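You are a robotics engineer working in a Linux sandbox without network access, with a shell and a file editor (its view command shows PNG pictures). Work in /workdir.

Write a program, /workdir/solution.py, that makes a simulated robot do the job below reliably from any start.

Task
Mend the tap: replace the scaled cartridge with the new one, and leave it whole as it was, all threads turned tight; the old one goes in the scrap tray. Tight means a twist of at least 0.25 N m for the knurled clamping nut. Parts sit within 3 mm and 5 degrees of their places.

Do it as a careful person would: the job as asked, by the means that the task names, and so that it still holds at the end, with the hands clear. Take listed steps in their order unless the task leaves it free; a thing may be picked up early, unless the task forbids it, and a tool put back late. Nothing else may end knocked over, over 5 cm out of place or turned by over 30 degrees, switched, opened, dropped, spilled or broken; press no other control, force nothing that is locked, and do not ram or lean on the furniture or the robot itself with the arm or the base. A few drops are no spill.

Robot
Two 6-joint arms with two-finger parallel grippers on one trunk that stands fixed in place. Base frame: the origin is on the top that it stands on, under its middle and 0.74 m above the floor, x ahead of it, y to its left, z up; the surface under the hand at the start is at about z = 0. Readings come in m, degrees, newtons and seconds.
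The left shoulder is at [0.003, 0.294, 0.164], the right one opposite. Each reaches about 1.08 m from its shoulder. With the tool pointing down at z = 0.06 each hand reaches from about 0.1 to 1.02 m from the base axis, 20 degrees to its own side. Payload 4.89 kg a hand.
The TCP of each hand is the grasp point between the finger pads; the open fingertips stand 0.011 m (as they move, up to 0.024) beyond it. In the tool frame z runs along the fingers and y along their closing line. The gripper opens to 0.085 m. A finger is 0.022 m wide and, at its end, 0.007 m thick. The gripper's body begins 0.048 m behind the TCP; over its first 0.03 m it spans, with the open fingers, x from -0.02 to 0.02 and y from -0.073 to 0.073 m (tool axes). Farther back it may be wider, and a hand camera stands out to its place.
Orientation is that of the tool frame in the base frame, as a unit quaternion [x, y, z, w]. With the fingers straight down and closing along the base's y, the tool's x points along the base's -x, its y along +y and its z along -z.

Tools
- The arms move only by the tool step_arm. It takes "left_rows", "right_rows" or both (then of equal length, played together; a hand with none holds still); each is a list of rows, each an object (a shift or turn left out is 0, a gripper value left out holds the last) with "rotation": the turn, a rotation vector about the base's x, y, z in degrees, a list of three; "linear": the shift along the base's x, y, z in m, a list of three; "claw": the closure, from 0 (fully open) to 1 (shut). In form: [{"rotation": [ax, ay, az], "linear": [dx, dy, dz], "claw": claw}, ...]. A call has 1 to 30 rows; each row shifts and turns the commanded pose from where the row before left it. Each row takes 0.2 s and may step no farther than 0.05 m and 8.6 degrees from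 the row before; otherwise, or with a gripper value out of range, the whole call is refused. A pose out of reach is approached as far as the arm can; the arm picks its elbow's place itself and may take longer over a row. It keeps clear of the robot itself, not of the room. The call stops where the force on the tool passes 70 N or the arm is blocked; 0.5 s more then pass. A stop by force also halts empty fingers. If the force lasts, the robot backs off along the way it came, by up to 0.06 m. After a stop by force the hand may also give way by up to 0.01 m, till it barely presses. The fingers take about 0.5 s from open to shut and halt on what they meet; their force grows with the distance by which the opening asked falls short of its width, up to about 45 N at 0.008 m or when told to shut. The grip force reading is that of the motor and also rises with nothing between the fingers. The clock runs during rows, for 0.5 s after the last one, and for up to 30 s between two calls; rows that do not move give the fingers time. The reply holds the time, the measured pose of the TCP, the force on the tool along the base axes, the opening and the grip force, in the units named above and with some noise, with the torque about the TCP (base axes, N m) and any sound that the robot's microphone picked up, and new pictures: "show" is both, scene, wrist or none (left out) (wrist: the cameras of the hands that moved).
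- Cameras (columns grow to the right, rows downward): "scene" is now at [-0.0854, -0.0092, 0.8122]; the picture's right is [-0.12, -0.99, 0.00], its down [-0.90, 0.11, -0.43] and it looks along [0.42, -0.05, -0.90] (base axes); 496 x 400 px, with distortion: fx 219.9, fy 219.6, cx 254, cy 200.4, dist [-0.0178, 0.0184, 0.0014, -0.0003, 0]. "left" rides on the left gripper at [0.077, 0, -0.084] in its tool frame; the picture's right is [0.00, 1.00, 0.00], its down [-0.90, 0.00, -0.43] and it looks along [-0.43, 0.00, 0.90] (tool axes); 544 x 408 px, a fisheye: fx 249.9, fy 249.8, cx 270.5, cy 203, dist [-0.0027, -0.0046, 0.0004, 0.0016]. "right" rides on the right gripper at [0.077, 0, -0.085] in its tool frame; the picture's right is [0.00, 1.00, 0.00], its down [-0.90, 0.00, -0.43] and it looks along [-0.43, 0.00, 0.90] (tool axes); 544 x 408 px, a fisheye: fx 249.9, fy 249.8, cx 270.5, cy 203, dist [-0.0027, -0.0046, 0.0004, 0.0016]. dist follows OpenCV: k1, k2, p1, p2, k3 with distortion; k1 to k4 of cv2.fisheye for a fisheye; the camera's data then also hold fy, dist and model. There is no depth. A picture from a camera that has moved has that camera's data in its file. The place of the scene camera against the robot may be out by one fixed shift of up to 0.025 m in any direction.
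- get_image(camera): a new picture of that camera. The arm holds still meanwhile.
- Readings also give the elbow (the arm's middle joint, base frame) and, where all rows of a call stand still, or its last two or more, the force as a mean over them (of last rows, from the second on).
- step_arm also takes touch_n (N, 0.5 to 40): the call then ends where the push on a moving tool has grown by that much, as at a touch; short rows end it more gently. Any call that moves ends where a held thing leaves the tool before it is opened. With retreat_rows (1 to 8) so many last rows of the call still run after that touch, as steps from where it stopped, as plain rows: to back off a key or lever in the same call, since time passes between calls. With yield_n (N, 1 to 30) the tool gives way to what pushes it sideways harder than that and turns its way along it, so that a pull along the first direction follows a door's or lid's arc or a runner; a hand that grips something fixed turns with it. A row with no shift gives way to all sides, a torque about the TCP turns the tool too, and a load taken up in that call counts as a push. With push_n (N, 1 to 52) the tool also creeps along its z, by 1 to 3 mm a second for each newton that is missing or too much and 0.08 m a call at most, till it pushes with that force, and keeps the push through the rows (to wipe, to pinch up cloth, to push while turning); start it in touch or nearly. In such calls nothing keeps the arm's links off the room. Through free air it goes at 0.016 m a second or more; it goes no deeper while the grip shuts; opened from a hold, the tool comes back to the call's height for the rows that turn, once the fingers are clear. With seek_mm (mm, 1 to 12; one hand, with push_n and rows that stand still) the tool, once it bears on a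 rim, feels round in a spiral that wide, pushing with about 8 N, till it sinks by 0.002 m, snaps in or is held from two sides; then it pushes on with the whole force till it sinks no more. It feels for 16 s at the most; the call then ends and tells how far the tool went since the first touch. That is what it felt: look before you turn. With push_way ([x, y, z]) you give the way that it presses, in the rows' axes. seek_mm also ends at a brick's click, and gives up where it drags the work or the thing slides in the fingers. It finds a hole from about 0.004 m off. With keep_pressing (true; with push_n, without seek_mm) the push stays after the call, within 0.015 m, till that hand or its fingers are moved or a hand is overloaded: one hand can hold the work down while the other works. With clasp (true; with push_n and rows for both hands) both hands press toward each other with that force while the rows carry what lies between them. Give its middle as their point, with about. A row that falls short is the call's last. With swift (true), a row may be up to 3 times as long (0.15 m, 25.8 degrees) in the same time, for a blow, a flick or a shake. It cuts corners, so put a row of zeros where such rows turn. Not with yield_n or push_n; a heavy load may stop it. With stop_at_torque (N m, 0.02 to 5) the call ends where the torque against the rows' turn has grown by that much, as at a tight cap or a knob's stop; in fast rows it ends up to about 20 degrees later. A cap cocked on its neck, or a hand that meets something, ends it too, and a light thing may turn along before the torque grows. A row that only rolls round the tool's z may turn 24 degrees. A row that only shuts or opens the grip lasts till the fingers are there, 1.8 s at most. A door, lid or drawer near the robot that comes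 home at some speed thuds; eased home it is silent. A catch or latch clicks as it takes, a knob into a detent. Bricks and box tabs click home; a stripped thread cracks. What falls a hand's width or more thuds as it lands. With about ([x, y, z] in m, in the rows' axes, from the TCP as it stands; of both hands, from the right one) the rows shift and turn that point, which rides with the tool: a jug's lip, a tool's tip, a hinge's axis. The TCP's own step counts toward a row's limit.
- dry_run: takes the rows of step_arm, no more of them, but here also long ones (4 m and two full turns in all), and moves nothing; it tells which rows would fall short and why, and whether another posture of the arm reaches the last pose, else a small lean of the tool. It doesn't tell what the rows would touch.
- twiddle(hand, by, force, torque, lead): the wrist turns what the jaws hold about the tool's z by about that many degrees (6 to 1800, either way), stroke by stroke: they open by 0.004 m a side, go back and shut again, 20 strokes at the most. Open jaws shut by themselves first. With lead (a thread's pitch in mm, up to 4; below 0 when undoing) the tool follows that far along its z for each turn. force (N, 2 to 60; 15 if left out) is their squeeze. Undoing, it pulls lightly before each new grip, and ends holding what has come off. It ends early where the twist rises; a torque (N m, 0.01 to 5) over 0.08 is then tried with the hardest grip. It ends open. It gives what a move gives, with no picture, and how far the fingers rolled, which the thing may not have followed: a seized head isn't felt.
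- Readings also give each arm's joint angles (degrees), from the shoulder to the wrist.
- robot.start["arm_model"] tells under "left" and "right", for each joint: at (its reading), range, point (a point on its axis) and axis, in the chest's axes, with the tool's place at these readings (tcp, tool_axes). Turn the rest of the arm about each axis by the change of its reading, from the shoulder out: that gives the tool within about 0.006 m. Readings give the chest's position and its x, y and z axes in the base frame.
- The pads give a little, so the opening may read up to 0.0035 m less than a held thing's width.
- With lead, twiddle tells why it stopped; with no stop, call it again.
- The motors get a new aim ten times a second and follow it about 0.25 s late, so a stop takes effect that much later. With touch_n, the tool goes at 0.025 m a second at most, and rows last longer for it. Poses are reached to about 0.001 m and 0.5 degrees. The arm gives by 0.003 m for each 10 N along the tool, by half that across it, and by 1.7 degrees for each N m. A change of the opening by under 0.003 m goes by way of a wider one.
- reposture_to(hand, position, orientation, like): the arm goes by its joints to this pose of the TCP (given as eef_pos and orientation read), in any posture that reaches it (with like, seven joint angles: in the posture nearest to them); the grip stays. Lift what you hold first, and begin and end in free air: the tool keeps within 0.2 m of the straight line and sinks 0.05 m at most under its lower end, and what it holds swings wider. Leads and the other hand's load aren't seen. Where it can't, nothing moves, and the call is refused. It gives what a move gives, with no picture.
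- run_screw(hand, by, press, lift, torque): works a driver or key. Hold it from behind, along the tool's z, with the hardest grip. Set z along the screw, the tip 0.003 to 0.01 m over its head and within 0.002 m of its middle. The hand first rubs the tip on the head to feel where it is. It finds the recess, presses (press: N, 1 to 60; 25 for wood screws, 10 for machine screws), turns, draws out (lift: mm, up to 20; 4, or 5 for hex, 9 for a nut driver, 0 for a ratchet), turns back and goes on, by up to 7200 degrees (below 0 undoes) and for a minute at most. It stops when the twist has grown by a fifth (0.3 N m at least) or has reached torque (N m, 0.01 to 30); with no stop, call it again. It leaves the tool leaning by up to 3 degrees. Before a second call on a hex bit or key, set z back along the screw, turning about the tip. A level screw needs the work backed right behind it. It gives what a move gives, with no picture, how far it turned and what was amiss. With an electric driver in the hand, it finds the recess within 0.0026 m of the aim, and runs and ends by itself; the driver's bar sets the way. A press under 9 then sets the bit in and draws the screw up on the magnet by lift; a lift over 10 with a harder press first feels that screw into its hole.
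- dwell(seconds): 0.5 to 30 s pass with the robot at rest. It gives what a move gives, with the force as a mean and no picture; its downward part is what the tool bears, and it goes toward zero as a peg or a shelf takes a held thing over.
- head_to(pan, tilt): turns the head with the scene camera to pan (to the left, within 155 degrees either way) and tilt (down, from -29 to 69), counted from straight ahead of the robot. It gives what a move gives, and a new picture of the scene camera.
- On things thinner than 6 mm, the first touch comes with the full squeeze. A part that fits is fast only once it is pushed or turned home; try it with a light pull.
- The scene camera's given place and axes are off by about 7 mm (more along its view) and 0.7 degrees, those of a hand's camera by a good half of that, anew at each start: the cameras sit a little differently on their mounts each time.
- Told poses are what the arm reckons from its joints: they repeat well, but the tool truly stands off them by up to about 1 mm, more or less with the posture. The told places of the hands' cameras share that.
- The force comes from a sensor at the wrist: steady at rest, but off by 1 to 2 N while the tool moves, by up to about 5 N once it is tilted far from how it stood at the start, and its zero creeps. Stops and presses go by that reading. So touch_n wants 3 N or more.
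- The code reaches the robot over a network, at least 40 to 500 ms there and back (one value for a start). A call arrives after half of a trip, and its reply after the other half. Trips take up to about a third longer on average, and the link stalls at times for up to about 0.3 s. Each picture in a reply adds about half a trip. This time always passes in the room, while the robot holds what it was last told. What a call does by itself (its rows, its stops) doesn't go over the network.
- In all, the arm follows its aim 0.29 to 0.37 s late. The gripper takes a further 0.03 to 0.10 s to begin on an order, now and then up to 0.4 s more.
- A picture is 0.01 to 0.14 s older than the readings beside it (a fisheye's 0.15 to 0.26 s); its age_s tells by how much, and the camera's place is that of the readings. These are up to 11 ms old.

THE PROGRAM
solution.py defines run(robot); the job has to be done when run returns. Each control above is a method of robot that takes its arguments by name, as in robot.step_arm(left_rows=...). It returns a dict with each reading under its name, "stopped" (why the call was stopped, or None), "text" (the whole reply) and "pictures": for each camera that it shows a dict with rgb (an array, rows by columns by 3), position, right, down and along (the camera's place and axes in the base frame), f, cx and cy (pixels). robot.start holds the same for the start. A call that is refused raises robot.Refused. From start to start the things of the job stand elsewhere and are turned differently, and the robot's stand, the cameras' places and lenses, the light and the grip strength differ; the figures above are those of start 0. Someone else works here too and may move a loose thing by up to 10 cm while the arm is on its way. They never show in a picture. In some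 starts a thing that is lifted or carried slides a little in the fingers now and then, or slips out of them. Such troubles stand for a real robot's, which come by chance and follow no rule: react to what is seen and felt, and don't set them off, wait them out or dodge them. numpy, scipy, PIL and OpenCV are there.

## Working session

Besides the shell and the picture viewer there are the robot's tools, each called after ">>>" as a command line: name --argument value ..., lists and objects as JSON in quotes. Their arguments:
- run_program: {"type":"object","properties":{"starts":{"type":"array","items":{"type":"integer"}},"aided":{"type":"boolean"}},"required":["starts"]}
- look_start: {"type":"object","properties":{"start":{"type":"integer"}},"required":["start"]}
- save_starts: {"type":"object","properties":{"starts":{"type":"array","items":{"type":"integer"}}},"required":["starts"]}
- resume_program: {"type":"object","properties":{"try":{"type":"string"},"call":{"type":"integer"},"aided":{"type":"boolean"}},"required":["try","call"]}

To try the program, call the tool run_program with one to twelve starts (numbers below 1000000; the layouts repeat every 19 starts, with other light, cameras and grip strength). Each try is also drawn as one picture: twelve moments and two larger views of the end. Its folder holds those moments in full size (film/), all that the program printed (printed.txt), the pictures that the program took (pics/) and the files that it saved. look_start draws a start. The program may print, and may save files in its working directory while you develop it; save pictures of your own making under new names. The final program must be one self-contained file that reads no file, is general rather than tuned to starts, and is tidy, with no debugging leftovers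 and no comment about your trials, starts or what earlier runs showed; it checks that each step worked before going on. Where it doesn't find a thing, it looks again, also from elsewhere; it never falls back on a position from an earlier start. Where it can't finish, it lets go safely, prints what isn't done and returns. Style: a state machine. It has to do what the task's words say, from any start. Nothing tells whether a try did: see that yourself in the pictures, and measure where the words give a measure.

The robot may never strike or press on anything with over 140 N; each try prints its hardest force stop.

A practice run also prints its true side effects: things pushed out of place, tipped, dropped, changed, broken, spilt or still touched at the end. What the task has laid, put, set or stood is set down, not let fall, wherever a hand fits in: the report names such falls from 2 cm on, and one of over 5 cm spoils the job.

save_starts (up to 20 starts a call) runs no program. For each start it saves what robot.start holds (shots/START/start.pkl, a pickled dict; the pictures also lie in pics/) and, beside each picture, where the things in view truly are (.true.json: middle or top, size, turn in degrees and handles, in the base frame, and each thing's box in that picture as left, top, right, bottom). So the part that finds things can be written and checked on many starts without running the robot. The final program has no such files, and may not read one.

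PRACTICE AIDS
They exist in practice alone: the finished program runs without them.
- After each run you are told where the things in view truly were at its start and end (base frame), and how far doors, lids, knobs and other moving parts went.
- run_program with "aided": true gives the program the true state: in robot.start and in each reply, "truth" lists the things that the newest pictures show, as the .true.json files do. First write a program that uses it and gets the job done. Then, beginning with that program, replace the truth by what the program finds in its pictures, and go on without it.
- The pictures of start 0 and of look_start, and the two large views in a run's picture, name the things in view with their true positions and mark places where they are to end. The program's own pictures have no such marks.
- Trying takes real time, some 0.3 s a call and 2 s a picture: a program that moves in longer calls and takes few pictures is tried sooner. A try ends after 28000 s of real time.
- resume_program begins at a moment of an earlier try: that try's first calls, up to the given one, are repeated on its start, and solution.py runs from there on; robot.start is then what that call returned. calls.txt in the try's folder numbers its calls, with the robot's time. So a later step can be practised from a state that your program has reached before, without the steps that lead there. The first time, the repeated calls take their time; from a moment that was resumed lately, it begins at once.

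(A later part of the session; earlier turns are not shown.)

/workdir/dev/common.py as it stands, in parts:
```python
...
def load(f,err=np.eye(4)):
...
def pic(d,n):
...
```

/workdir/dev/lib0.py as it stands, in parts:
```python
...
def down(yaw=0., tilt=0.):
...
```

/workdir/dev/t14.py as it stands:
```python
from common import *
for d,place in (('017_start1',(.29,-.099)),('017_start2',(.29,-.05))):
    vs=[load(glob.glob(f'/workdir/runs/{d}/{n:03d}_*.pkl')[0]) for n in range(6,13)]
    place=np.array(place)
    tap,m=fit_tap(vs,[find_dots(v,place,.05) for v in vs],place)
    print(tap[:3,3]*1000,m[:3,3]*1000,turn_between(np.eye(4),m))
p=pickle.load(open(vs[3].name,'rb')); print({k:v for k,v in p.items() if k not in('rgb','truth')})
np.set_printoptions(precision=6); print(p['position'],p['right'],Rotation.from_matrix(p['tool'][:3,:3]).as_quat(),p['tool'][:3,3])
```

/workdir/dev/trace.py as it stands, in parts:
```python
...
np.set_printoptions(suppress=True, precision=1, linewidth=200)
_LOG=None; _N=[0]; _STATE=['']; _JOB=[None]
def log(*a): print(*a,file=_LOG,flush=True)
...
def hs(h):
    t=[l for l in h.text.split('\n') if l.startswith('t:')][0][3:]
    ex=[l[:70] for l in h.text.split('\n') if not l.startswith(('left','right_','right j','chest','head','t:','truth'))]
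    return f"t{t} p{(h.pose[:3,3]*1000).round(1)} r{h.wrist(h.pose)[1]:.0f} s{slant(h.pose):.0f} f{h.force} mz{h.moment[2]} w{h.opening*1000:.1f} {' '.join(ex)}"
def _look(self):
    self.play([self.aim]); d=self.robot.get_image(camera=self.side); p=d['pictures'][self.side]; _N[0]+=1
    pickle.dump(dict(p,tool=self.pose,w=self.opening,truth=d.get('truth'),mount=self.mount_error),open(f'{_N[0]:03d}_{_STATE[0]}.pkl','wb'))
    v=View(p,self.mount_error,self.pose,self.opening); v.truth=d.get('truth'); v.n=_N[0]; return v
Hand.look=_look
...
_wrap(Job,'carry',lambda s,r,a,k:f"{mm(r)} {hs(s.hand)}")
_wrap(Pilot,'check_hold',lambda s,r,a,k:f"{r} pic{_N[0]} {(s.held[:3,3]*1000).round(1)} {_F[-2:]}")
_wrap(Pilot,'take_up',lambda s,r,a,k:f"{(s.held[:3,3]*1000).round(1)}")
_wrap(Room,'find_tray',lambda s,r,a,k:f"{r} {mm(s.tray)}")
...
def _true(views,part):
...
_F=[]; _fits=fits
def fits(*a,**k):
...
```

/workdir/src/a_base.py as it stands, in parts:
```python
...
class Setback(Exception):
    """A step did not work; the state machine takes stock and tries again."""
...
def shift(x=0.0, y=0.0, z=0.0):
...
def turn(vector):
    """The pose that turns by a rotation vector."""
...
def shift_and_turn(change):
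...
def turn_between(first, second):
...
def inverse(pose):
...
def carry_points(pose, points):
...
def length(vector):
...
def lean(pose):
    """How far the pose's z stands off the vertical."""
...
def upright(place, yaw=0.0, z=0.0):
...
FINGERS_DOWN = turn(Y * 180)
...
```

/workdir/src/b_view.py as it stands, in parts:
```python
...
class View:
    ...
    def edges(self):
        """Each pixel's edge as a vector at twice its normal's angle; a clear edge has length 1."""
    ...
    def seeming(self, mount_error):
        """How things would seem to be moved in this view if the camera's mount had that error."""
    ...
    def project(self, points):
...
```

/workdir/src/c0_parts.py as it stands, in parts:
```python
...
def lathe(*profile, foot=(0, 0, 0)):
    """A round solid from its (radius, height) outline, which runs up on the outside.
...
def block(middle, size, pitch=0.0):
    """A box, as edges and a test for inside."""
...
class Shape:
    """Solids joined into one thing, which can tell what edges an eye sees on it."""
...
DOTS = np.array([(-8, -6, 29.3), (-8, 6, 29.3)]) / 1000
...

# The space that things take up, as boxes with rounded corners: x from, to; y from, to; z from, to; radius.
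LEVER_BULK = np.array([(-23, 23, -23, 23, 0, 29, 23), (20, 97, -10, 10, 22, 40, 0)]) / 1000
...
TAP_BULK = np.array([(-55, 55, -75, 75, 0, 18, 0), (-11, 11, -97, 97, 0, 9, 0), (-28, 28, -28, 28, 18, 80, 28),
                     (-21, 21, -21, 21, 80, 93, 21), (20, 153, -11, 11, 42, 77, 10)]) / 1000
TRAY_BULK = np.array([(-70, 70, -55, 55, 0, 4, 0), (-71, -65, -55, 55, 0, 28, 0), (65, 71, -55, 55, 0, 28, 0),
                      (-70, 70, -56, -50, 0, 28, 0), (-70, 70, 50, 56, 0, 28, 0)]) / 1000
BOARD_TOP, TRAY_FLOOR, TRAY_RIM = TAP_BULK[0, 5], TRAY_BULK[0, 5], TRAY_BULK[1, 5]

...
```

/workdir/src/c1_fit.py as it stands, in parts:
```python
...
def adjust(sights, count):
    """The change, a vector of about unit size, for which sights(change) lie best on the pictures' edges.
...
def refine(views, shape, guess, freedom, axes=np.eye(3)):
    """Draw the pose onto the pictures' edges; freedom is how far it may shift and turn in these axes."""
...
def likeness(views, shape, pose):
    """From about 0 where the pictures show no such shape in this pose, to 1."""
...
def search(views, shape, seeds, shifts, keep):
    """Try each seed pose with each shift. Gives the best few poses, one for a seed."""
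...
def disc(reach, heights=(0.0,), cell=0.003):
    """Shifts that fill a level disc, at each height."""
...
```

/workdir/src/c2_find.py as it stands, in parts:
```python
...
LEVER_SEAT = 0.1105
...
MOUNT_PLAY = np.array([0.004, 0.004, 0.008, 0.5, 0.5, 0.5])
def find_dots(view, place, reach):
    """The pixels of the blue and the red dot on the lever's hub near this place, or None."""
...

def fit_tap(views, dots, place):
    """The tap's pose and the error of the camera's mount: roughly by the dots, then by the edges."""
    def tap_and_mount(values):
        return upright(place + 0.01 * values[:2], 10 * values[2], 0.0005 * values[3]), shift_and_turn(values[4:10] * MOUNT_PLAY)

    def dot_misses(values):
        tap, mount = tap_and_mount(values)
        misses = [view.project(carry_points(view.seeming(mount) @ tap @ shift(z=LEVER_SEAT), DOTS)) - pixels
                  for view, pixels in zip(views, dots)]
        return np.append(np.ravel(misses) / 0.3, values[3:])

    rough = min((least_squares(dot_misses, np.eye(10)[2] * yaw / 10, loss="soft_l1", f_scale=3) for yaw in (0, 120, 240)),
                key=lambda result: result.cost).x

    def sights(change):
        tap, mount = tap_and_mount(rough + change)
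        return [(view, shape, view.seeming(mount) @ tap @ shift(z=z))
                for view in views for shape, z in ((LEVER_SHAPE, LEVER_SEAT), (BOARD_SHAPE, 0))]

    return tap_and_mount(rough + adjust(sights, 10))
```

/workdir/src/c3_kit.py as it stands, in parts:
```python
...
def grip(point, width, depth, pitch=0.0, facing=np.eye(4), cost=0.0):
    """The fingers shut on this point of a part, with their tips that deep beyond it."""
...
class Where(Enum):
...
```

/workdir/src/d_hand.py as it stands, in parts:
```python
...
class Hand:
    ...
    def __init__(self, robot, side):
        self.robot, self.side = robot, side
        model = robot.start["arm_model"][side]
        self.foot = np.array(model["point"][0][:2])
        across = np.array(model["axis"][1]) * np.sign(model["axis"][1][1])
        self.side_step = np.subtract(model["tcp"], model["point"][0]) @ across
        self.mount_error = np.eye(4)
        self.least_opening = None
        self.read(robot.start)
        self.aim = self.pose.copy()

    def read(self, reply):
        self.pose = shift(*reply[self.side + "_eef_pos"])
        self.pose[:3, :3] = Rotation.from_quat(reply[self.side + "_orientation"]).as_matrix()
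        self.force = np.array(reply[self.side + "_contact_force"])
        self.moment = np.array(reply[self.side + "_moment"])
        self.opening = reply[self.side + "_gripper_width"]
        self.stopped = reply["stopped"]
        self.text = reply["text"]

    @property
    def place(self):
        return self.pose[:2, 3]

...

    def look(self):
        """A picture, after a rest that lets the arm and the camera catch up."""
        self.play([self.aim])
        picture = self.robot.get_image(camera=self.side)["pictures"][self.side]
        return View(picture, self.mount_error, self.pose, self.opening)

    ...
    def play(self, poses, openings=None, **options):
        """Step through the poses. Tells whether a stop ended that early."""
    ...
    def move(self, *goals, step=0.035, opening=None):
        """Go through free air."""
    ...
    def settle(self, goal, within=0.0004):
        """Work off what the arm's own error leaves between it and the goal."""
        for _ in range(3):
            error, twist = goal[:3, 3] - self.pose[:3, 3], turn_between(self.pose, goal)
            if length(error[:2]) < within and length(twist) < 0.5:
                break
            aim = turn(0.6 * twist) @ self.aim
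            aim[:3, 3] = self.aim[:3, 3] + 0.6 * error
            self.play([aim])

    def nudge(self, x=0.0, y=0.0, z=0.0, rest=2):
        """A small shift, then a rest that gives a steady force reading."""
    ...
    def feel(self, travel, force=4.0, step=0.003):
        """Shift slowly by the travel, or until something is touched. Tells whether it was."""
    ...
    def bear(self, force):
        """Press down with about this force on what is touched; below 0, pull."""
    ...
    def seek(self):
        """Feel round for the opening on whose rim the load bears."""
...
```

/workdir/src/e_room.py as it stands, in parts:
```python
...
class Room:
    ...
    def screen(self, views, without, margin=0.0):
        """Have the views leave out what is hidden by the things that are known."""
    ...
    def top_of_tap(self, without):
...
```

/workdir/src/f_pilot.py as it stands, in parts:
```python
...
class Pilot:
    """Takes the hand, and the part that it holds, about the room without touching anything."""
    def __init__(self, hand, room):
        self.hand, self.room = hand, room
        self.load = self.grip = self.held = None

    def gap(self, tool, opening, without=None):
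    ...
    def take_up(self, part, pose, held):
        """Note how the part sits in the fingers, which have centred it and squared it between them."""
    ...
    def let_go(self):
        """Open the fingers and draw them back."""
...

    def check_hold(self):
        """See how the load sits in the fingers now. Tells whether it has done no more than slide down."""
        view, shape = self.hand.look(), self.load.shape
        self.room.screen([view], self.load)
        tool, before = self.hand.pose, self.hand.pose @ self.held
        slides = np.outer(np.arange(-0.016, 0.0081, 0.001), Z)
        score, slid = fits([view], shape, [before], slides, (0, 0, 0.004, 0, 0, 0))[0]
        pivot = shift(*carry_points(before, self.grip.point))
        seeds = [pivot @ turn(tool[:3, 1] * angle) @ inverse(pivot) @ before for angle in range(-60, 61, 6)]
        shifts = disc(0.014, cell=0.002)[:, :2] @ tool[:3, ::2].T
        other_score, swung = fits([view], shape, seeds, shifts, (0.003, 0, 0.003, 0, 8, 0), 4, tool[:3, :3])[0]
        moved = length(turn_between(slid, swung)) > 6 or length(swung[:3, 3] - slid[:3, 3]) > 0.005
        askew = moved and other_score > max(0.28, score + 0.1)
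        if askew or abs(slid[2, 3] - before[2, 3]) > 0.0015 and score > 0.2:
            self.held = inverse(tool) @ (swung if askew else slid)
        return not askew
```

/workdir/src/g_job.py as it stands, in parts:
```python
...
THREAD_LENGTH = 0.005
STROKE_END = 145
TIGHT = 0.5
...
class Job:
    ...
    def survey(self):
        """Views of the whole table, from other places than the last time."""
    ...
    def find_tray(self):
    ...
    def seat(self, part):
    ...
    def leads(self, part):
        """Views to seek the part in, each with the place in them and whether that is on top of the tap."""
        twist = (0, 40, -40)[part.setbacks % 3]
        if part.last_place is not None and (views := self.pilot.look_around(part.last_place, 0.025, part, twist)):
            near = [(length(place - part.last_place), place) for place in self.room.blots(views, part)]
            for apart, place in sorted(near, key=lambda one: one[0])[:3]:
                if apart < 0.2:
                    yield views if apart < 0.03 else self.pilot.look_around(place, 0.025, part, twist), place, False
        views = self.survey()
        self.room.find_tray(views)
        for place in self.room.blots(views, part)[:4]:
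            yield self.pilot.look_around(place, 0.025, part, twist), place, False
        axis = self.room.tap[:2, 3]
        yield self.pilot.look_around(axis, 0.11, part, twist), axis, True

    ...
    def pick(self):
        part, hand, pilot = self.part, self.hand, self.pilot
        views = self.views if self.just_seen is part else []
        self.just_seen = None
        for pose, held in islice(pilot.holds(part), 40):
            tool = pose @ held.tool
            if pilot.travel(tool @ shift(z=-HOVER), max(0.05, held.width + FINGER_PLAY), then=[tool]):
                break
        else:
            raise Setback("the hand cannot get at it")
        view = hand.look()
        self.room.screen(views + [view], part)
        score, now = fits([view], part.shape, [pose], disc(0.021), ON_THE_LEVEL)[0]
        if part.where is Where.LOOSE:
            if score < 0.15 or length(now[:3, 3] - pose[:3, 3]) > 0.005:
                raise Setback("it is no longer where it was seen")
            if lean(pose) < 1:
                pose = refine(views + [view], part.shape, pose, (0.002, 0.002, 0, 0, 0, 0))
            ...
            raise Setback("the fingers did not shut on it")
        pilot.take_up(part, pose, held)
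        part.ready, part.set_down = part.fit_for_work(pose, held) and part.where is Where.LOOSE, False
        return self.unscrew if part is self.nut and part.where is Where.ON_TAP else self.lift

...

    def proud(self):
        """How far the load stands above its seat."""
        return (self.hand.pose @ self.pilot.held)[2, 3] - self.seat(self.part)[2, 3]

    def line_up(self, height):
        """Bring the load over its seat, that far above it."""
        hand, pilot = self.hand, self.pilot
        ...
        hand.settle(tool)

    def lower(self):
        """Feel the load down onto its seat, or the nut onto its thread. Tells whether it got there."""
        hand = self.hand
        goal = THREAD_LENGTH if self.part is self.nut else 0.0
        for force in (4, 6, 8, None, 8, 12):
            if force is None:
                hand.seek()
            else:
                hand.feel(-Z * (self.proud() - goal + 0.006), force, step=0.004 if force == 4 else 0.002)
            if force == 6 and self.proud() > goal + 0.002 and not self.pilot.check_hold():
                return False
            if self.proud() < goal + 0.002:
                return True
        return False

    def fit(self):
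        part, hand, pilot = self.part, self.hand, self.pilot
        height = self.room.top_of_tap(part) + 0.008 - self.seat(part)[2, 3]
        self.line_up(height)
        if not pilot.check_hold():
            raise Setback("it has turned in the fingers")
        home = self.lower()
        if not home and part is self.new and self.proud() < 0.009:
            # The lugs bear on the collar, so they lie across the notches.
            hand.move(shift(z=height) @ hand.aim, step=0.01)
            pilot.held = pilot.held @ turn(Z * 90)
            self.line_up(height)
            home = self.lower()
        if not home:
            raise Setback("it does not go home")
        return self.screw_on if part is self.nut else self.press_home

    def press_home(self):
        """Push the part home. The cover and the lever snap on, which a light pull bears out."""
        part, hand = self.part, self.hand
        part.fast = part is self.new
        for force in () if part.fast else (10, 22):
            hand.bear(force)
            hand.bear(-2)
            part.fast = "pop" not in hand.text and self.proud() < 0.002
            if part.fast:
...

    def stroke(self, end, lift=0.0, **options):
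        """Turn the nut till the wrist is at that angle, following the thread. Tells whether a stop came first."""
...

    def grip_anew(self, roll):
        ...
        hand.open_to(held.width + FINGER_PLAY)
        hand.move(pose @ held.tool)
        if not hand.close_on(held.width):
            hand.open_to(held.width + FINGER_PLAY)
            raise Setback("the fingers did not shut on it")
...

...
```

View /workdir/v1.png

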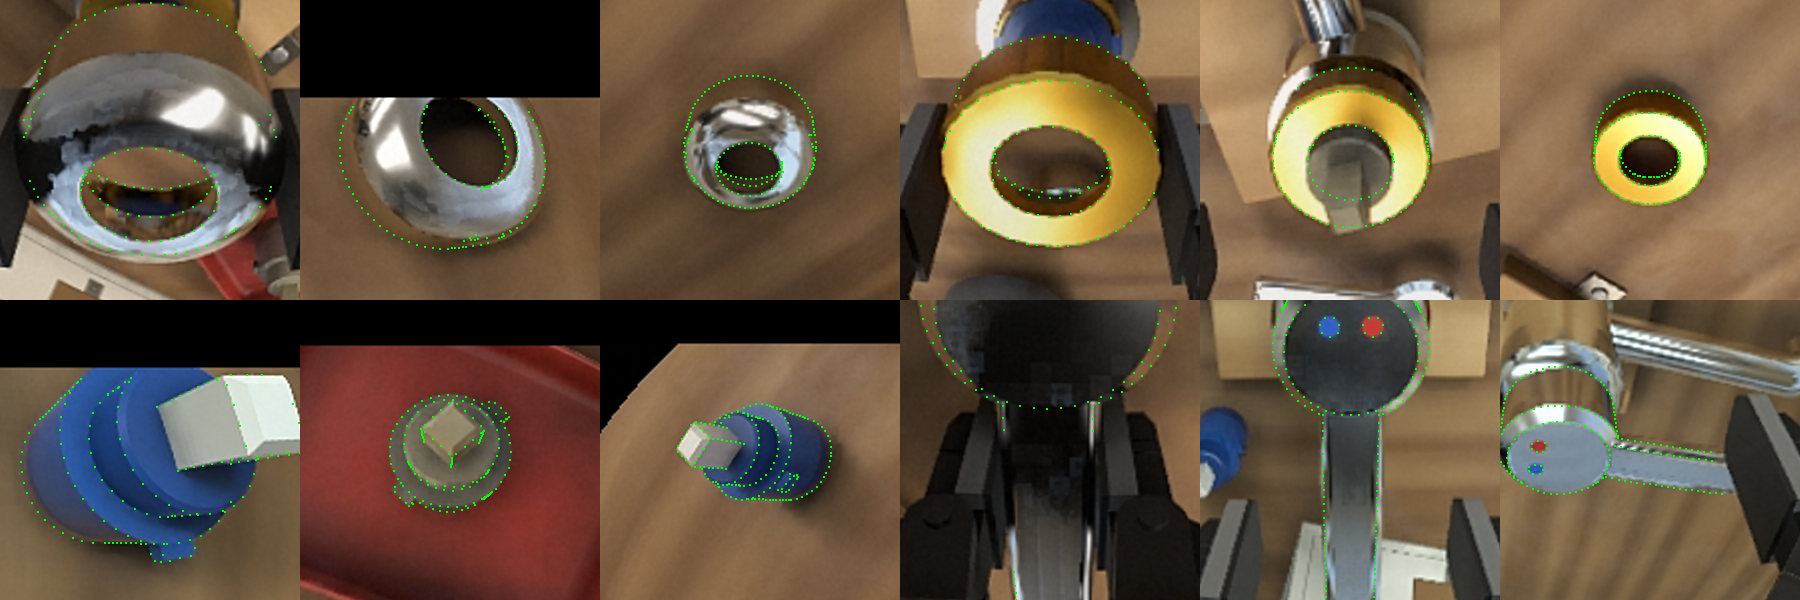

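```bash
cd /workdir && python3 - <<'E'
p='src/c0_parts.py'; s=open(p).read()
a=s.index("DOTS = "); b=s.index("# The space that things")
s=s[:a]+'''DOTS = np.array([(-8, -6, 29.2), (-8, 6, 29.2)]) / 1000
LEVER_SHAPE = Shape(lathe((0, 0), (22.9, 0), (22.9, 24.6), (19, 29.1), (0, 29.1)),
                    block((56, 0, 30.3), (80, 17.5, 5.5), pitch=-8), block((0, 0, 1), (11.5, 11.5, 2)),
                    *(lathe((0, -2), (2.8, -2), (2.8, 0), (0, 0), foot=dot) for dot in DOTS))
COVER_SHAPE = Shape(lathe((26.5, 0), (28.3, 0), (28.3, 14), (27.6, 18.6), (25.7, 22.8), (22.7, 26.1), (18.8, 28.2),
                          (14.6, 28.9), (13.3, 28.9), (13.3, 22.1), (24, 22.1), (26.5, 16)))
NUT_SHAPE = Shape(lathe((21, 0), (24.6, 0), (23.6, 17.1), (12.9, 17.1), (12.9, 11.8), (21, 11.8)))
CARTRIDGE_SHAPE = Shape(lathe((0, 0), (16.3, 0), (17.5, 2.5), (17.5, 36.1), (12.5, 36.1), (12.5, 49.1), (0, 49.1)),
                        block((0, 0, 58.7), (10.1, 10.1, 19.4)), block((0, 0, 31.5), (7, 41, 5.4)))
BOARD_SHAPE = Shape(block((0, 0, 8.4), (108.6, 148.7, 16.8)))

'''+s[b:]
s=s.replace("BOARD_TOP, TRAY_FLOOR, TRAY_RIM = TAP_BULK[0, 5], TRAY_BULK[0, 5], TRAY_BULK[1, 5]","TRAY_FLOOR, TRAY_RIM = TRAY_BULK[:2, 5]")
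open(p,'w').write(s)
E
cd dev; python3 t14.py | head -2; cat > t13.py <<'E'
from common import *
import re
S={'lever':LEVER_SHAPE,'cover':COVER_SHAPE,'clamping':NUT_SHAPE,'new':CARTRIDGE_SHAPE,'scaled':CARTRIDGE_SHAPE}
for d,place in (('017_start1',(.29,-.099)),('017_start2',(.29,-.05))):
    vs=[load(glob.glob(f'/workdir/runs/{d}/{n:03d}_*.pkl')[0]) for n in range(6,13)]; place=np.array(place)
    tap,m=fit_tap(vs,[find_dots(v,place,.05) for v in vs],place)
    for l in open(f'/workdir/runs/{d}/log.txt').readlines()[:260]:
        if 'take_up' in l: x,_,z=map(float,l.split('[')[1].split(']')[0].split())
        if 'check_hold' in l:
            n=int(re.search(r'pic(\d+)',l)[1]); v=pic(d,n); v.pose=v.told@m; k=v.name.split('_')[-1][:-4]; shape=S[k]; tool=v.tool
            before=tool@shift(x/1000,0,z/1000)@FINGERS_DOWN
            score, slid = fits([v], shape, [before], np.outer(np.arange(-0.016, 0.0081, 0.001), Z), (0, 0, 0.004, 0, 0, 0))[0]
            pivot = shift(*tool[:3,3]-Z*.008)
            seeds = [pivot @ turn(tool[:3, 1] * angle) @ inverse(pivot) @ before for angle in range(-60, 61, 6)]
            shifts = disc(0.014, cell=0.002)[:, :2] @ tool[:3, ::2].T
            o, sw = fits([v], shape, seeds, shifts, (0.003, 0, 0.003, 0, 8, 0), 4, tool[:3, :3])[0]
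            print(d,n,k,f'{score:.2f} dz {(slid-before)[2,3]*1000:.1f} | {o:.2f}',((inverse(before)@sw)[:3,3]*1000).round(1),lean(sw).round(1))
E
python3 t13.py; awk '$0 ~ /4[67][0-9]\./' ../runs/017_start1/calls.txt | cut -c1-150 | tail -22
```

```text
[284.762 -99.381   0.596] [-0.627 -5.143 -0.998] [-0.296 -0.042  0.413]
[285.449 -49.167   0.958] [ 4.559  0.649 10.073] [-0.076  0.304  0.13 ]
017_start1 17 lever 0.36 dz 2.3 | 0.46 [1.1 0.  1.3] 1.0
017_start1 22 cover 0.53 dz 1.3 | 0.36 [ 7.2  0.  -2.7] 23.5
017_start1 27 clamping 0.54 dz 2.9 | 0.58 [1. 0. 2.] 1.4
017_start1 33 scaled 0.41 dz 2.6 | 0.42 [0.9 0.  1.4] 0.1
017_start1 41 new 0.22 dz -20.0 | 0.39 [ 2.3  0.  -3.3] 1.8
017_start1 42 new 0.21 dz -19.4 | 0.28 [-27.9   0.    1.1] 14.4
017_start1 50 clamping 0.57 dz 0.2 | 0.58 [-0.6  0.   0.9] 0.1
017_start1 58 cover 0.43 dz 0.6 | 0.44 [-0.   0.   0.7] 0.9
017_start1 66 lever 0.46 dz 0.6 | 0.46 [0.2 0.  0.6] 0.5
017_start2 17 lever 0.22 dz 0.2 | 0.49 [-0.5  0.   1.1] 0.6
017_start2 22 cover 0.50 dz 1.4 | 0.27 [ 3.2 -0.   0.1] 35.6
017_start2 27 clamping 0.51 dz 1.6 | 0.53 [-0.5  0.   2.2] 0.2
017_start2 33 scaled 0.42 dz 2.5 | 0.42 [ 0.6 -0.   1.8] 0.3
017_start2 41 new 0.44 dz 1.5 | 0.23 [-15.2   0.  -13.8] 11.3
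017_start2 49 clamping 0.42 dz 2.5 | 0.56 [ 1.2 -0.   0.9] 0.4
017_start2 64 cover 0.43 dz 0.4 | 0.43 [-0.1  0.   0.7] 0.3
017_start2 65 cover 0.18 dz 3.5 | 0.18 [17.3  0.  -1.4] 22.1
017_start2 66 cover 0.44 dz 0.5 | 0.44 [-0.1  0.   0.9] 15.1
017_start2 71 cover 0.41 dz 1.5 | 0.47 [0.8 0.  0.7] 0.0
017_start2 72 cover 0.21 dz 2.8 | 0.29 [-1.   0.   2.9] 5.7
017_start2 73 cover 0.22 dz 0.3 | 0.49 [-0.4 -0.   0.9] 15.8
017_start2 78 cover 0.44 dz 0.9 | 0.44 [0.1 0.  0.9] 0.5
017_start2 79 cover 0.18 dz 3.4 | 0.22 [22.4  0.   7.6] 52.2
017_start2 80 cover 0.39 dz 1.2 | 0.25 [ 3.1 -0.  -1.9] 43.6
017_start2 85 cover 0.42 dz 1.6 | 0.45 [ 0.5 -0.   1.1] 0.8
017_start2 86 cover 0.22 dz 2.6 | 0.23 [-0.1  0.   3.6] 3.9
330 460.9 s step_arm
331 461.9 s step_arm
332 462.0 s get_image
333 463.2 s step_arm
334 466.0 s step_arm
335 467.8 s step_arm
336 468.9 s step_arm
337 470.1 s step_arm
338 470.5 s dry_run
339 477.3 s step_arm
340 478.3 s step_arm
341 479.3 s step_arm
```

```bash
cd /workdir && cat > dev/ed.py <<'E'
def sub(p,a,b,n=1):
    p='/workdir/'+p; s=open(p).read(); assert s.count(a)==n,(p,s.count(a),a[:60]); open(p,'w').write(s.replace(a,b))
def span(p,a,b,new):
    p='/workdir/'+p; s=open(p).read(); i=s.index(a); j=s.index(b,i) if b else len(s); open(p,'w').write(s[:i]+new+s[j:])
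E
python3 - <<'E'
exec(open('dev/ed.py').read())
span('src/c2_find.py','def fit_tap',None,'''def fit_tap(views, dots, place):
    """The tap's pose and the error of the camera's mount: roughly by the dots, then by the edges."""
    def tap_and_mount(values):
        return upright(place + 0.01 * values[:2], 10 * values[2]), shift_and_turn(values[3:] * MOUNT_PLAY)

    def dot_misses(values):
        tap, mount = tap_and_mount(values)
        misses = [view.project(carry_points(view.seeming(mount) @ tap @ shift(z=LEVER_SEAT), DOTS)) - pixels
                  for view, pixels in zip(views, dots)]
        return np.append(np.ravel(misses) / 0.3, values[3:])

    tries = [least_squares(dot_misses, np.eye(9)[2] * yaw / 10, loss="soft_l1", f_scale=3) for yaw in (0, 120, 240)]
    rough = min(tries, key=lambda result: result.cost).x

    def sights(change):
        tap, mount = tap_and_mount(rough + change)
        return [(view, shape, view.seeming(mount) @ tap @ shift(z=z))
                for view in views for shape, z in ((LEVER_SHAPE, LEVER_SEAT), (BOARD_SHAPE, 0))]

    return tap_and_mount(rough + adjust(sights, 9))
''')
sub('src/d_hand.py','''        self.play([self.aim])
        picture''','''        self.rest()
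        picture''')
sub('src/d_hand.py','''    def look(self):
        """A picture, after a rest that lets the arm and the camera catch up."""
''','''    def rest(self):
        """Let the arm and the camera catch up, and reckon on from where the arm has come to."""
        self.play([self.aim])
        self.aim = self.pose.copy()

    def look(self):
''')
sub('src/d_hand.py','''            self.play([aim])
''','''            self.play([aim])
        self.aim = self.pose.copy()
''')
sub('src/d_hand.py','''        self.text = reply["text"]
''','''        self.text = reply["text"]
        for line in self.text.splitlines():
            if line.startswith("heard") and ("snap" in line or "pop" in line):
                self.snapped = line.rfind("snap") > line.rfind("pop")
''')
sub('src/d_hand.py','''        self.least_opening = None
        self.read(robot.start)''','''        self.least_opening = None
        self.snapped = False
        self.read(robot.start)''')
sub('src/f_pilot.py','self.load = self.grip = self.held = None','self.load = self.grip = self.held = None\n        self.first_likeness = self.first_offset = None')
span('src/f_pilot.py','    def check_hold',None,'''    def look_at_load(self):
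        view = self.hand.look()
        self.room.screen([view], self.load)
        return [view], self.load.shape, self.hand.pose

    def note_hold(self):
        """Note how the freshly gripped load looks, as the measure for check_hold."""
        views, shape, tool = self.look_at_load()
        seen = refine(views, shape, tool @ self.held, (0.002, 0.001, 0.002, 0, 0, 0), tool[:3, :3])
        self.first_likeness, self.first_offset = likeness(views, shape, seen), inverse(tool @ self.held) @ seen

    def check_hold(self):
        """See how the load sits in the fingers now. Tells whether it has done no more than slide down."""
        views, shape, tool = self.look_at_load()
        before = tool @ self.held @ self.first_offset
        slides = np.outer(np.arange(-0.016, 0.0061, 0.001), Z)
        score, slid = fits(views, shape, [before], slides, (0, 0, 0.004, 0, 0, 0))[0]
        pivot = shift(*carry_points(before, self.grip.point))
        seeds = [pivot @ turn(tool[:3, 1] * angle) @ inverse(pivot) @ before for angle in range(-60, 61, 6)]
        shifts = disc(0.014, cell=0.002)[:, :2] @ tool[:3, ::2].T
        other_score, swung = fits(views, shape, seeds, shifts, (0.003, 0, 0.003, 0, 8, 0), 4, tool[:3, :3])[0]
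        moved = length(turn_between(slid, swung)) > 6 or length(swung[:3, 3] - slid[:3, 3]) > 0.005
        askew = moved and other_score > max(0.7 * self.first_likeness, score + 0.1)
        if askew or abs(slid[2, 3] - before[2, 3]) > 0.0015 and score > 0.7 * self.first_likeness:
            self.held = inverse(tool) @ (swung if askew else slid) @ inverse(self.first_offset)
        return not askew
''')
sub('src/g_job.py','''        pilot.take_up(part, pose, held)
        part.ready''','''        pilot.take_up(part, pose, held)
        pilot.note_hold()
        part.ready''')
sub('src/g_job.py','''        views = self.survey()
        self.room.find_tray(views)
''','''            yield views, part.last_place, False
        views = self.survey()
        self.room.find_tray(views)
''')
span('src/g_job.py','    def proud(self)','    def line_up','''    def proud(self):
        """How far the load stands above its seat, or the nut above the start of its thread."""
        goal = self.seat(self.part)[2, 3] + THREAD_LENGTH * (self.part is self.nut)
        return (self.hand.pose @ self.pilot.held)[2, 3] - goal

''')
span('src/g_job.py','    def lower(self)','    def stroke','''    def lower(self):
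        """Feel the load down as far as it goes, a little harder each time that it catches."""
        hand = self.hand
        hand.snapped = False
        for force in (4, 6, 8, None, 8, 12):
            if force is None:
                hand.seek()
            else:
                hand.feel(-Z * (self.proud() + 0.008), force, step=0.004 if force == 4 else 0.002)
            if hand.snapped or self.proud() < 0.0015:
                break

    def fit(self):
        part, hand, pilot = self.part, self.hand, self.pilot
        height = self.room.top_of_tap(part) + 0.012 - self.seat(part)[2, 3]
        self.line_up(height)
        if not pilot.check_hold():
            raise Setback("it has turned in the fingers")
        self.lower()
        if part is self.new and abs(self.proud() - LUG_HEIGHT) < 0.0025:
            # The lugs bear on the collar, so they lie across the notches.
            hand.move(shift(z=height) @ hand.aim, step=0.01)
            pilot.held = pilot.held @ turn(Z * 90)
            self.line_up(height)
            self.lower()
        if self.proud() > MOST_SLIDE and not hand.snapped:
            raise Setback("it does not go home")
        return self.screw_on if part is self.nut else self.press_home

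    def press_home(self):
        """Push the part home. The cover and the lever snap on, which is heard or borne out by a light pull."""
        part, hand = self.part, self.hand
        hand.bear(10 if hand.snapped or part is self.new else 20)
        if part is not self.new:
            height = hand.height
            hand.bear(-3)
            stayed = hand.height - height < 0.0004 and self.proud() < 0.0015
            hand.bear(10)
            if not (stayed or hand.snapped):
                raise Setback("it does not snap on")
        hand.bear(0)
        part.where, part.pose, part.fast = Where.ON_TAP, self.seat(part), True
        self.pilot.let_go()
        return self.inspect

''')
sub('src/g_job.py','STROKE_END = 145','LUG_HEIGHT = 0.0065\nMOST_SLIDE = 0.007\nSTROKE_END = 145')
sub('src/g_job.py','''        hand.move(pose @ held.tool)
        if not hand.close_on''','''        hand.move(pose @ held.tool)
        hand.settle(pose @ held.tool, within=0.0007)
        if not hand.close_on''')
sub('dev/trace.py',"self.play([self.aim]); d=","self.rest(); d=")
sub('dev/trace.py',"v.n=_N[0]; return v","v.n=_N[0]; _V[:]=[v]; return v")
sub('dev/trace.py',"_LOG=None;","_V=[]; _LOG=None;")
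sub('dev/trace.py',"{_F[-2:]}\")\n_wrap(Pilot,'take_up'","{_F[-2:]} {_inhand(s)}\")\n_wrap(Pilot,'note_hold',lambda s,r,a,k:f\"pic{_N[0]} {s.first_likeness:.2f} {s.first_offset[:3,3]*1000} {_inhand(s)}\")\ndef _inhand(s):\n    t=_true(_V,s.load)\n    return t and f'true {carry_points(inverse(s.hand.pose),t[0])*1000} tilt {t[2]}'\n_lg=Pilot.let_go\ndef _let(s): log('    let_go',hs(s.hand)); _lg(s)\nPilot.let_go=_let\n_wrap(Pilot,'take_up'")
sub('dev/trace.py',"ex=[l[:70] for","ex=[l[:17] if l.startswith('stopped in') else l[:70] for")
E
dev/build.sh dev/trace.py
```

```text
ok 1.3
```

>>> run_program --starts '[0,2,3,4,6,11,14,15,16,18]' --aided true

```text
start 0: the program ran to its end; ended at 721 s after 461 calls; force stops 0; side effects: none; picture: runs/018_start0/film.png
truly, at the start (base frame, m): new cartridge middle [0.151, -0.012, 0.035], turned -72.0 degrees; chrome tap cover middle [0.285, -0.1, 0.094], turned -90.0 degrees; spare tap lever middle [0.322, -0.1, 0.13], turned -90.0 degrees; scrap tray top [0.389, 0.093, 0.004], turned -80.0 degrees; tap leaflet middle [0.6, 0.203, 0.133], turned -88.0 degrees; scrap tray middle [0.389, 0.093, 0.014], turned -80.0 degrees
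truly, at the end (base frame, m): new cartridge middle [0.285, -0.1, 0.093], turned 89.0 degrees; chrome tap cover middle [0.285, -0.1, 0.094], turned -36.0 degrees; spare tap lever middle [0.322, -0.1, 0.128], turned -90.0 degrees; scaled cartridge middle [0.385, 0.089, 0.039], turned -45.0 degrees; scrap tray top [0.389, 0.093, 0.004], turned -80.0 degrees; scrap tray middle [0.389, 0.093, 0.014], turned -80.0 degrees; tap leaflet middle [0.6, 0.203, 0.133], turned -88.0 degrees
The new cartridge is in its place.
The clamping nut is in its place.
Setback with the cover (pick): it is no longer where it was seen
The cover is in its place.
The lever is in its place.
The tap is mended.

start 2: the program ran to its end; ended at 591 s after 535 calls; force stops 0; side effects: none; picture: runs/018_start2/film.png
truly, at the start (base frame, m): new cartridge middle [0.228, 0.158, 0.035], turned 179.0 degrees; chrome tap cover middle [0.285, -0.05, 0.094], turned -90.0 degrees; spare tap lever middle [0.322, -0.05, 0.13], turned -90.0 degrees; scrap tray top [0.375, 0.155, 0.004], turned -111.0 degrees; tap leaflet middle [0.588, 0.197, 0.133], turned -87.0 degrees; scrap tray middle [0.375, 0.155, 0.014], turned -111.0 degrees
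truly, at the end (base frame, m): new cartridge middle [0.285, -0.05, 0.093], turned -90.0 degrees; chrome tap cover middle [0.285, -0.05, 0.094], turned 70.0 degrees; spare tap lever middle [0.322, -0.05, 0.13], turned -90.0 degrees; scaled cartridge middle [0.375, 0.149, 0.039], turned -45.0 degrees; scrap tray top [0.375, 0.155, 0.004], turned -111.0 degrees; tap leaflet middle [0.588, 0.197, 0.133], turned -87.0 degrees; scrap tray middle [0.375, 0.155, 0.014], turned -111.0 degrees
The new cartridge is in its place.
The clamping nut is in its place.
The cover is in its place.
The lever is in its place.
The tap is mended.

start 3: the program ran to its end; ended at 558 s after 433 calls; force stops 0; side effects: none; picture: runs/018_start3/film.png
truly, at the start (base frame, m): new cartridge middle [0.137, -0.031, 0.035], turned 113.0 degrees; chrome tap cover middle [0.285, -0.1, 0.094], turned -90.0 degrees; spare tap lever middle [0.322, -0.1, 0.13], turned -90.0 degrees; scrap tray top [0.36, 0.187, 0.004], turned -124.0 degrees; tap leaflet middle [0.634, 0.043, 0.133], turned -93.0 degrees; scrap tray middle [0.36, 0.187, 0.014], turned -124.0 degrees
truly, at the end (base frame, m): new cartridge middle [0.285, -0.1, 0.093], turned -90.0 degrees; chrome tap cover middle [0.285, -0.1, 0.094], turned -7.0 degrees; spare tap lever middle [0.322, -0.1, 0.13], turned -90.0 degrees; scaled cartridge middle [0.36, 0.18, 0.039], turned -30.0 degrees; scrap tray top [0.36, 0.187, 0.004], turned -124.0 degrees; scrap tray middle [0.36, 0.187, 0.014], turned -124.0 degrees; tap leaflet middle [0.634, 0.043, 0.133], turned -93.0 degrees
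The new cartridge is in its place.
The clamping nut is in its place.
The cover is in its place.
The lever is in its place.
The tap is mended.

start 4: the program ran to its end; ended at 833 s after 788 calls; force stops 0; side effects: none; picture: runs/018_start4/film.png
truly, at the start (base frame, m): new cartridge middle [0.381, 0.04, 0.035], turned 148.0 degrees; chrome tap cover middle [0.285, -0.1, 0.094], turned -90.0 degrees; spare tap lever middle [0.322, -0.1, 0.13], turned -90.0 degrees; scrap tray top [0.214, 0.181, 0.004], turned -106.0 degrees; tap leaflet middle [0.619, 0.149, 0.133], turned -82.0 degrees
truly, at the end (base frame, m): new cartridge middle [0.285, -0.1, 0.093], turned -90.0 degrees; chrome tap cover middle [0.285, -0.1, 0.094], turned 63.0 degrees; spare tap lever middle [0.322, -0.1, 0.13], turned -90.0 degrees; scaled cartridge middle [0.216, 0.175, 0.039], turned 0.0 degrees; scrap tray top [0.214, 0.181, 0.004], turned -106.0 degrees; scrap tray middle [0.214, 0.181, 0.014], turned -106.0 degrees
The new cartridge is in its place.
Setback with the clamping nut (fit): the part left the fingers
Setback with the clamping nut (pick): it is no longer where it was seen
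The clamping nut is in its place.
The cover is in its place.
The lever is in its place.
The tap is mended.

start 6: the program ran to its end; ended at 1871 s after 2897 calls; force stops 0; side effects: none; picture: runs/018_start6/film.png
truly, at the start (base frame, m): new cartridge middle [0.138, 0.028, 0.035], turned -73.0 degrees; chrome tap cover middle [0.285, -0.1, 0.094], turned -90.0 degrees; spare tap lever middle [0.322, -0.1, 0.13], turned -90.0 degrees; scrap tray top [0.232, 0.233, 0.004], turned -94.0 degrees; tap leaflet middle [0.583, 0.032, 0.133], turned -87.0 degrees
truly, at the end (base frame, m): new cartridge middle [0.138, 0.028, 0.035], turned -73.0 degrees; knurled clamping nut middle [0.341, -0.28, 0.009], turned -70.0 degrees; chrome tap cover middle [0.355, 0.065, 0.014], turned -45.0 degrees; spare tap lever middle [0.154, -0.067, 0.02], turned -30.0 degrees; scaled cartridge middle [0.285, -0.1, 0.093], turned -90.0 degrees; scrap tray top [0.232, 0.233, 0.004], turned -94.0 degrees; tap leaflet middle [0.583, 0.032, 0.133], turned -87.0 degrees
Setback with the scaled cartridge (scrap): there is no place to set it down
Setback with the scaled cartridge (scrap): there is no place to set it down
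Setback with the scaled cartridge (scrap): there is no place to set it down
Setback with the scaled cartridge (scrap): there is no place to set it down
Setback with the scaled cartridge (scrap): there is no place to set it down
Setback with the scaled cartridge (scrap): there is no place to set it down
Setback with the scaled cartridge (scrap): there is no place to set it down
Setback with the scaled cartridge (scrap): there is no place to set it down
Setback with the scaled cartridge (scrap): there is no place to set it down
Setback with the scaled cartridge (scrap): there is no place to set it down
Not done: the scaled cartridge is not in its place; the new cartridge is not in its place; the clamping nut is not in its place; the cover is not in its place; the lever is not in its place.

start 11: the program ran to its end; ended at 555 s after 437 calls; force stops 0; side effects: none; picture: runs/018_start11/film.png
truly, at the start (base frame, m): new cartridge middle [0.132, -0.138, 0.035], turned 141.0 degrees; chrome tap cover middle [0.235, -0.05, 0.094], turned -90.0 degrees; spare tap lever middle [0.272, -0.05, 0.13], turned -90.0 degrees; scrap tray top [0.336, 0.143, 0.004], turned -128.0 degrees; tap leaflet middle [0.563, 0.07, 0.133], turned -82.0 degrees; scrap tray middle [0.336, 0.143, 0.014], turned -128.0 degrees
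truly, at the end (base frame, m): new cartridge middle [0.235, -0.05, 0.093], turned -90.0 degrees; chrome tap cover middle [0.235, -0.05, 0.094], turned -32.0 degrees; spare tap lever middle [0.272, -0.05, 0.13], turned -90.0 degrees; scaled cartridge middle [0.335, 0.135, 0.039], turned -45.0 degrees; scrap tray top [0.336, 0.143, 0.004], turned -128.0 degrees; scrap tray middle [0.336, 0.143, 0.014], turned -128.0 degrees; tap leaflet middle [0.563, 0.07, 0.133], turned -82.0 degrees
The new cartridge is in its place.
The clamping nut is in its place.
The cover is in its place.
The lever is in its place.
The tap is mended.

start 14: the program ran to its end; ended at 505 s after 624 calls; force stops 7, the hardest at 70 N; side effects: none; picture: runs/018_start14/film.png
truly, at the start (base frame, m): new cartridge middle [0.141, 0.145, 0.035], turned 167.0 degrees; chrome tap cover middle [0.285, 0.0, 0.094], turned -90.0 degrees; spare tap lever middle [0.322, 0.0, 0.13], turned -90.0 degrees; scrap tray top [0.316, 0.183, 0.004], turned -93.0 degrees; tap leaflet middle [0.588, 0.289, 0.133], turned -81.0 degrees
truly, at the end (base frame, m): new cartridge middle [0.141, 0.145, 0.035], turned 167.0 degrees; chrome tap cover middle [0.285, 0.0, 0.094], turned -90.0 degrees; spare tap lever middle [0.325, 0.0, 0.109], turned -91.0 degrees; scaled cartridge middle [0.285, 0.0, 0.093], turned -90.0 degrees; scrap tray top [0.316, 0.183, 0.004], turned -93.0 degrees
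Setback with the lever (lift): the part left the fingers
Setback with the lever (find): the arm was stopped on its way
Setback with the lever (find): the arm was stopped on its way
Setback with the lever (find): the arm was stopped on its way
Setback with the lever (find): it was not found
Setback with the lever (find): the arm was stopped on its way
Setback with the lever (find): it was not found
Setback with the lever (find): the arm was stopped on its way
Setback with the lever (find): the arm was stopped on its way
Setback with the lever (find): the arm was stopped on its way
Not done: the scaled cartridge is still to come off the tap; the new cartridge is not in its place; the clamping nut is still to come off the tap; the cover is still to come off the tap; the lever is not in its place.

start 15: the program ran to its end; ended at 718 s after 437 calls; force stops 0; side effects: none; picture: runs/018_start15/film.png
truly, at the start (base frame, m): new cartridge middle [0.166, -0.019, 0.035], turned -126.0 degrees; chrome tap cover middle [0.285, -0.1, 0.094], turned -90.0 degrees; spare tap lever middle [0.322, -0.1, 0.13], turned -90.0 degrees; scrap tray top [0.381, 0.086, 0.004], turned 140.0 degrees; tap leaflet middle [0.638, 0.145, 0.133], turned -102.0 degrees; scrap tray middle [0.381, 0.086, 0.014], turned 140.0 degrees
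truly, at the end (base frame, m): new cartridge middle [0.285, -0.1, 0.093], turned -90.0 degrees; chrome tap cover middle [0.285, -0.1, 0.094], turned 14.0 degrees; spare tap lever middle [0.322, -0.1, 0.13], turned -90.0 degrees; scaled cartridge middle [0.38, 0.081, 0.039], turned -45.0 degrees; scrap tray top [0.381, 0.086, 0.004], turned 140.0 degrees; scrap tray middle [0.381, 0.086, 0.014], turned 140.0 degrees; tap leaflet middle [0.638, 0.145, 0.133], turned -102.0 degrees
The new cartridge is in its place.
The clamping nut is in its place.
The cover is in its place.
The lever is in its place.
The tap is mended.

start 16: the program ran to its end; ended at 885 s after 2897 calls; force stops 0; side effects: none; picture: runs/018_start16/film.png
truly, at the start (base frame, m): new cartridge middle [0.161, 0.095, 0.035], turned 140.0 degrees; chrome tap cover middle [0.235, -0.05, 0.094], turned -90.0 degrees; spare tap lever middle [0.272, -0.05, 0.13], turned -90.0 degrees; scrap tray top [0.214, 0.278, 0.004], turned -55.0 degrees; tap leaflet middle [0.603, 0.153, 0.133], turned -79.0 degrees; scrap tray middle [0.214, 0.278, 0.014], turned -55.0 degrees
truly, at the end (base frame, m): new cartridge middle [0.161, 0.095, 0.035], turned 140.0 degrees; knurled clamping nut middle [0.095, -0.115, 0.009], turned -62.0 degrees; chrome tap cover middle [0.375, -0.155, 0.014], turned -149.0 degrees; spare tap lever middle [0.41, 0.065, 0.02], turned -75.0 degrees; scaled cartridge middle [0.235, -0.05, 0.093], turned -90.0 degrees; scrap tray top [0.214, 0.278, 0.004], turned -55.0 degrees
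Setback with the scaled cartridge (scrap): there is no place to set it down
Setback with the scaled cartridge (scrap): there is no place to set it down
Setback with the scaled cartridge (scrap): there is no place to set it down
Setback with the scaled cartridge (scrap): there is no place to set it down
Setback with the scaled cartridge (scrap): there is no place to set it down
Setback with the scaled cartridge (scrap): there is no place to set it down
Setback with the scaled cartridge (scrap): there is no place to set it down
Setback with the scaled cartridge (scrap): there is no place to set it down
Setback with the scaled cartridge (scrap): there is no place to set it down
Setback with the scaled cartridge (scrap): there is no place to set it down
Not done: the scaled cartridge is not in its place; the new cartridge is not in its place; the clamping nut is not in its place; the cover is not in its place; the lever is not in its place.

start 18: the program ran to its end; ended at 705 s after 590 calls; force stops 0; side effects: none; picture: runs/018_start18/film.png
truly, at the start (base frame, m): new cartridge middle [0.149, -0.091, 0.035], turned -54.0 degrees; chrome tap cover middle [0.285, -0.05, 0.094], turned -90.0 degrees; spare tap lever middle [0.322, -0.05, 0.13], turned -90.0 degrees; scrap tray top [0.239, 0.2, 0.004], turned 7.0 degrees; tap leaflet middle [0.602, 0.224, 0.133], turned -106.0 degrees
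truly, at the end (base frame, m): new cartridge middle [0.285, -0.05, 0.093], turned 90.0 degrees; chrome tap cover middle [0.285, -0.05, 0.094], turned 1.0 degrees; spare tap lever middle [0.322, -0.05, 0.13], turned -90.0 degrees; scaled cartridge middle [0.239, 0.195, 0.039], turned 0.0 degrees; scrap tray top [0.239, 0.2, 0.004], turned 7.0 degrees; scrap tray middle [0.239, 0.2, 0.014], turned 7.0 degrees
The new cartridge is in its place.
The clamping nut is in its place.
The cover is in its place.
The lever is in its place.
The tap is mended.
```

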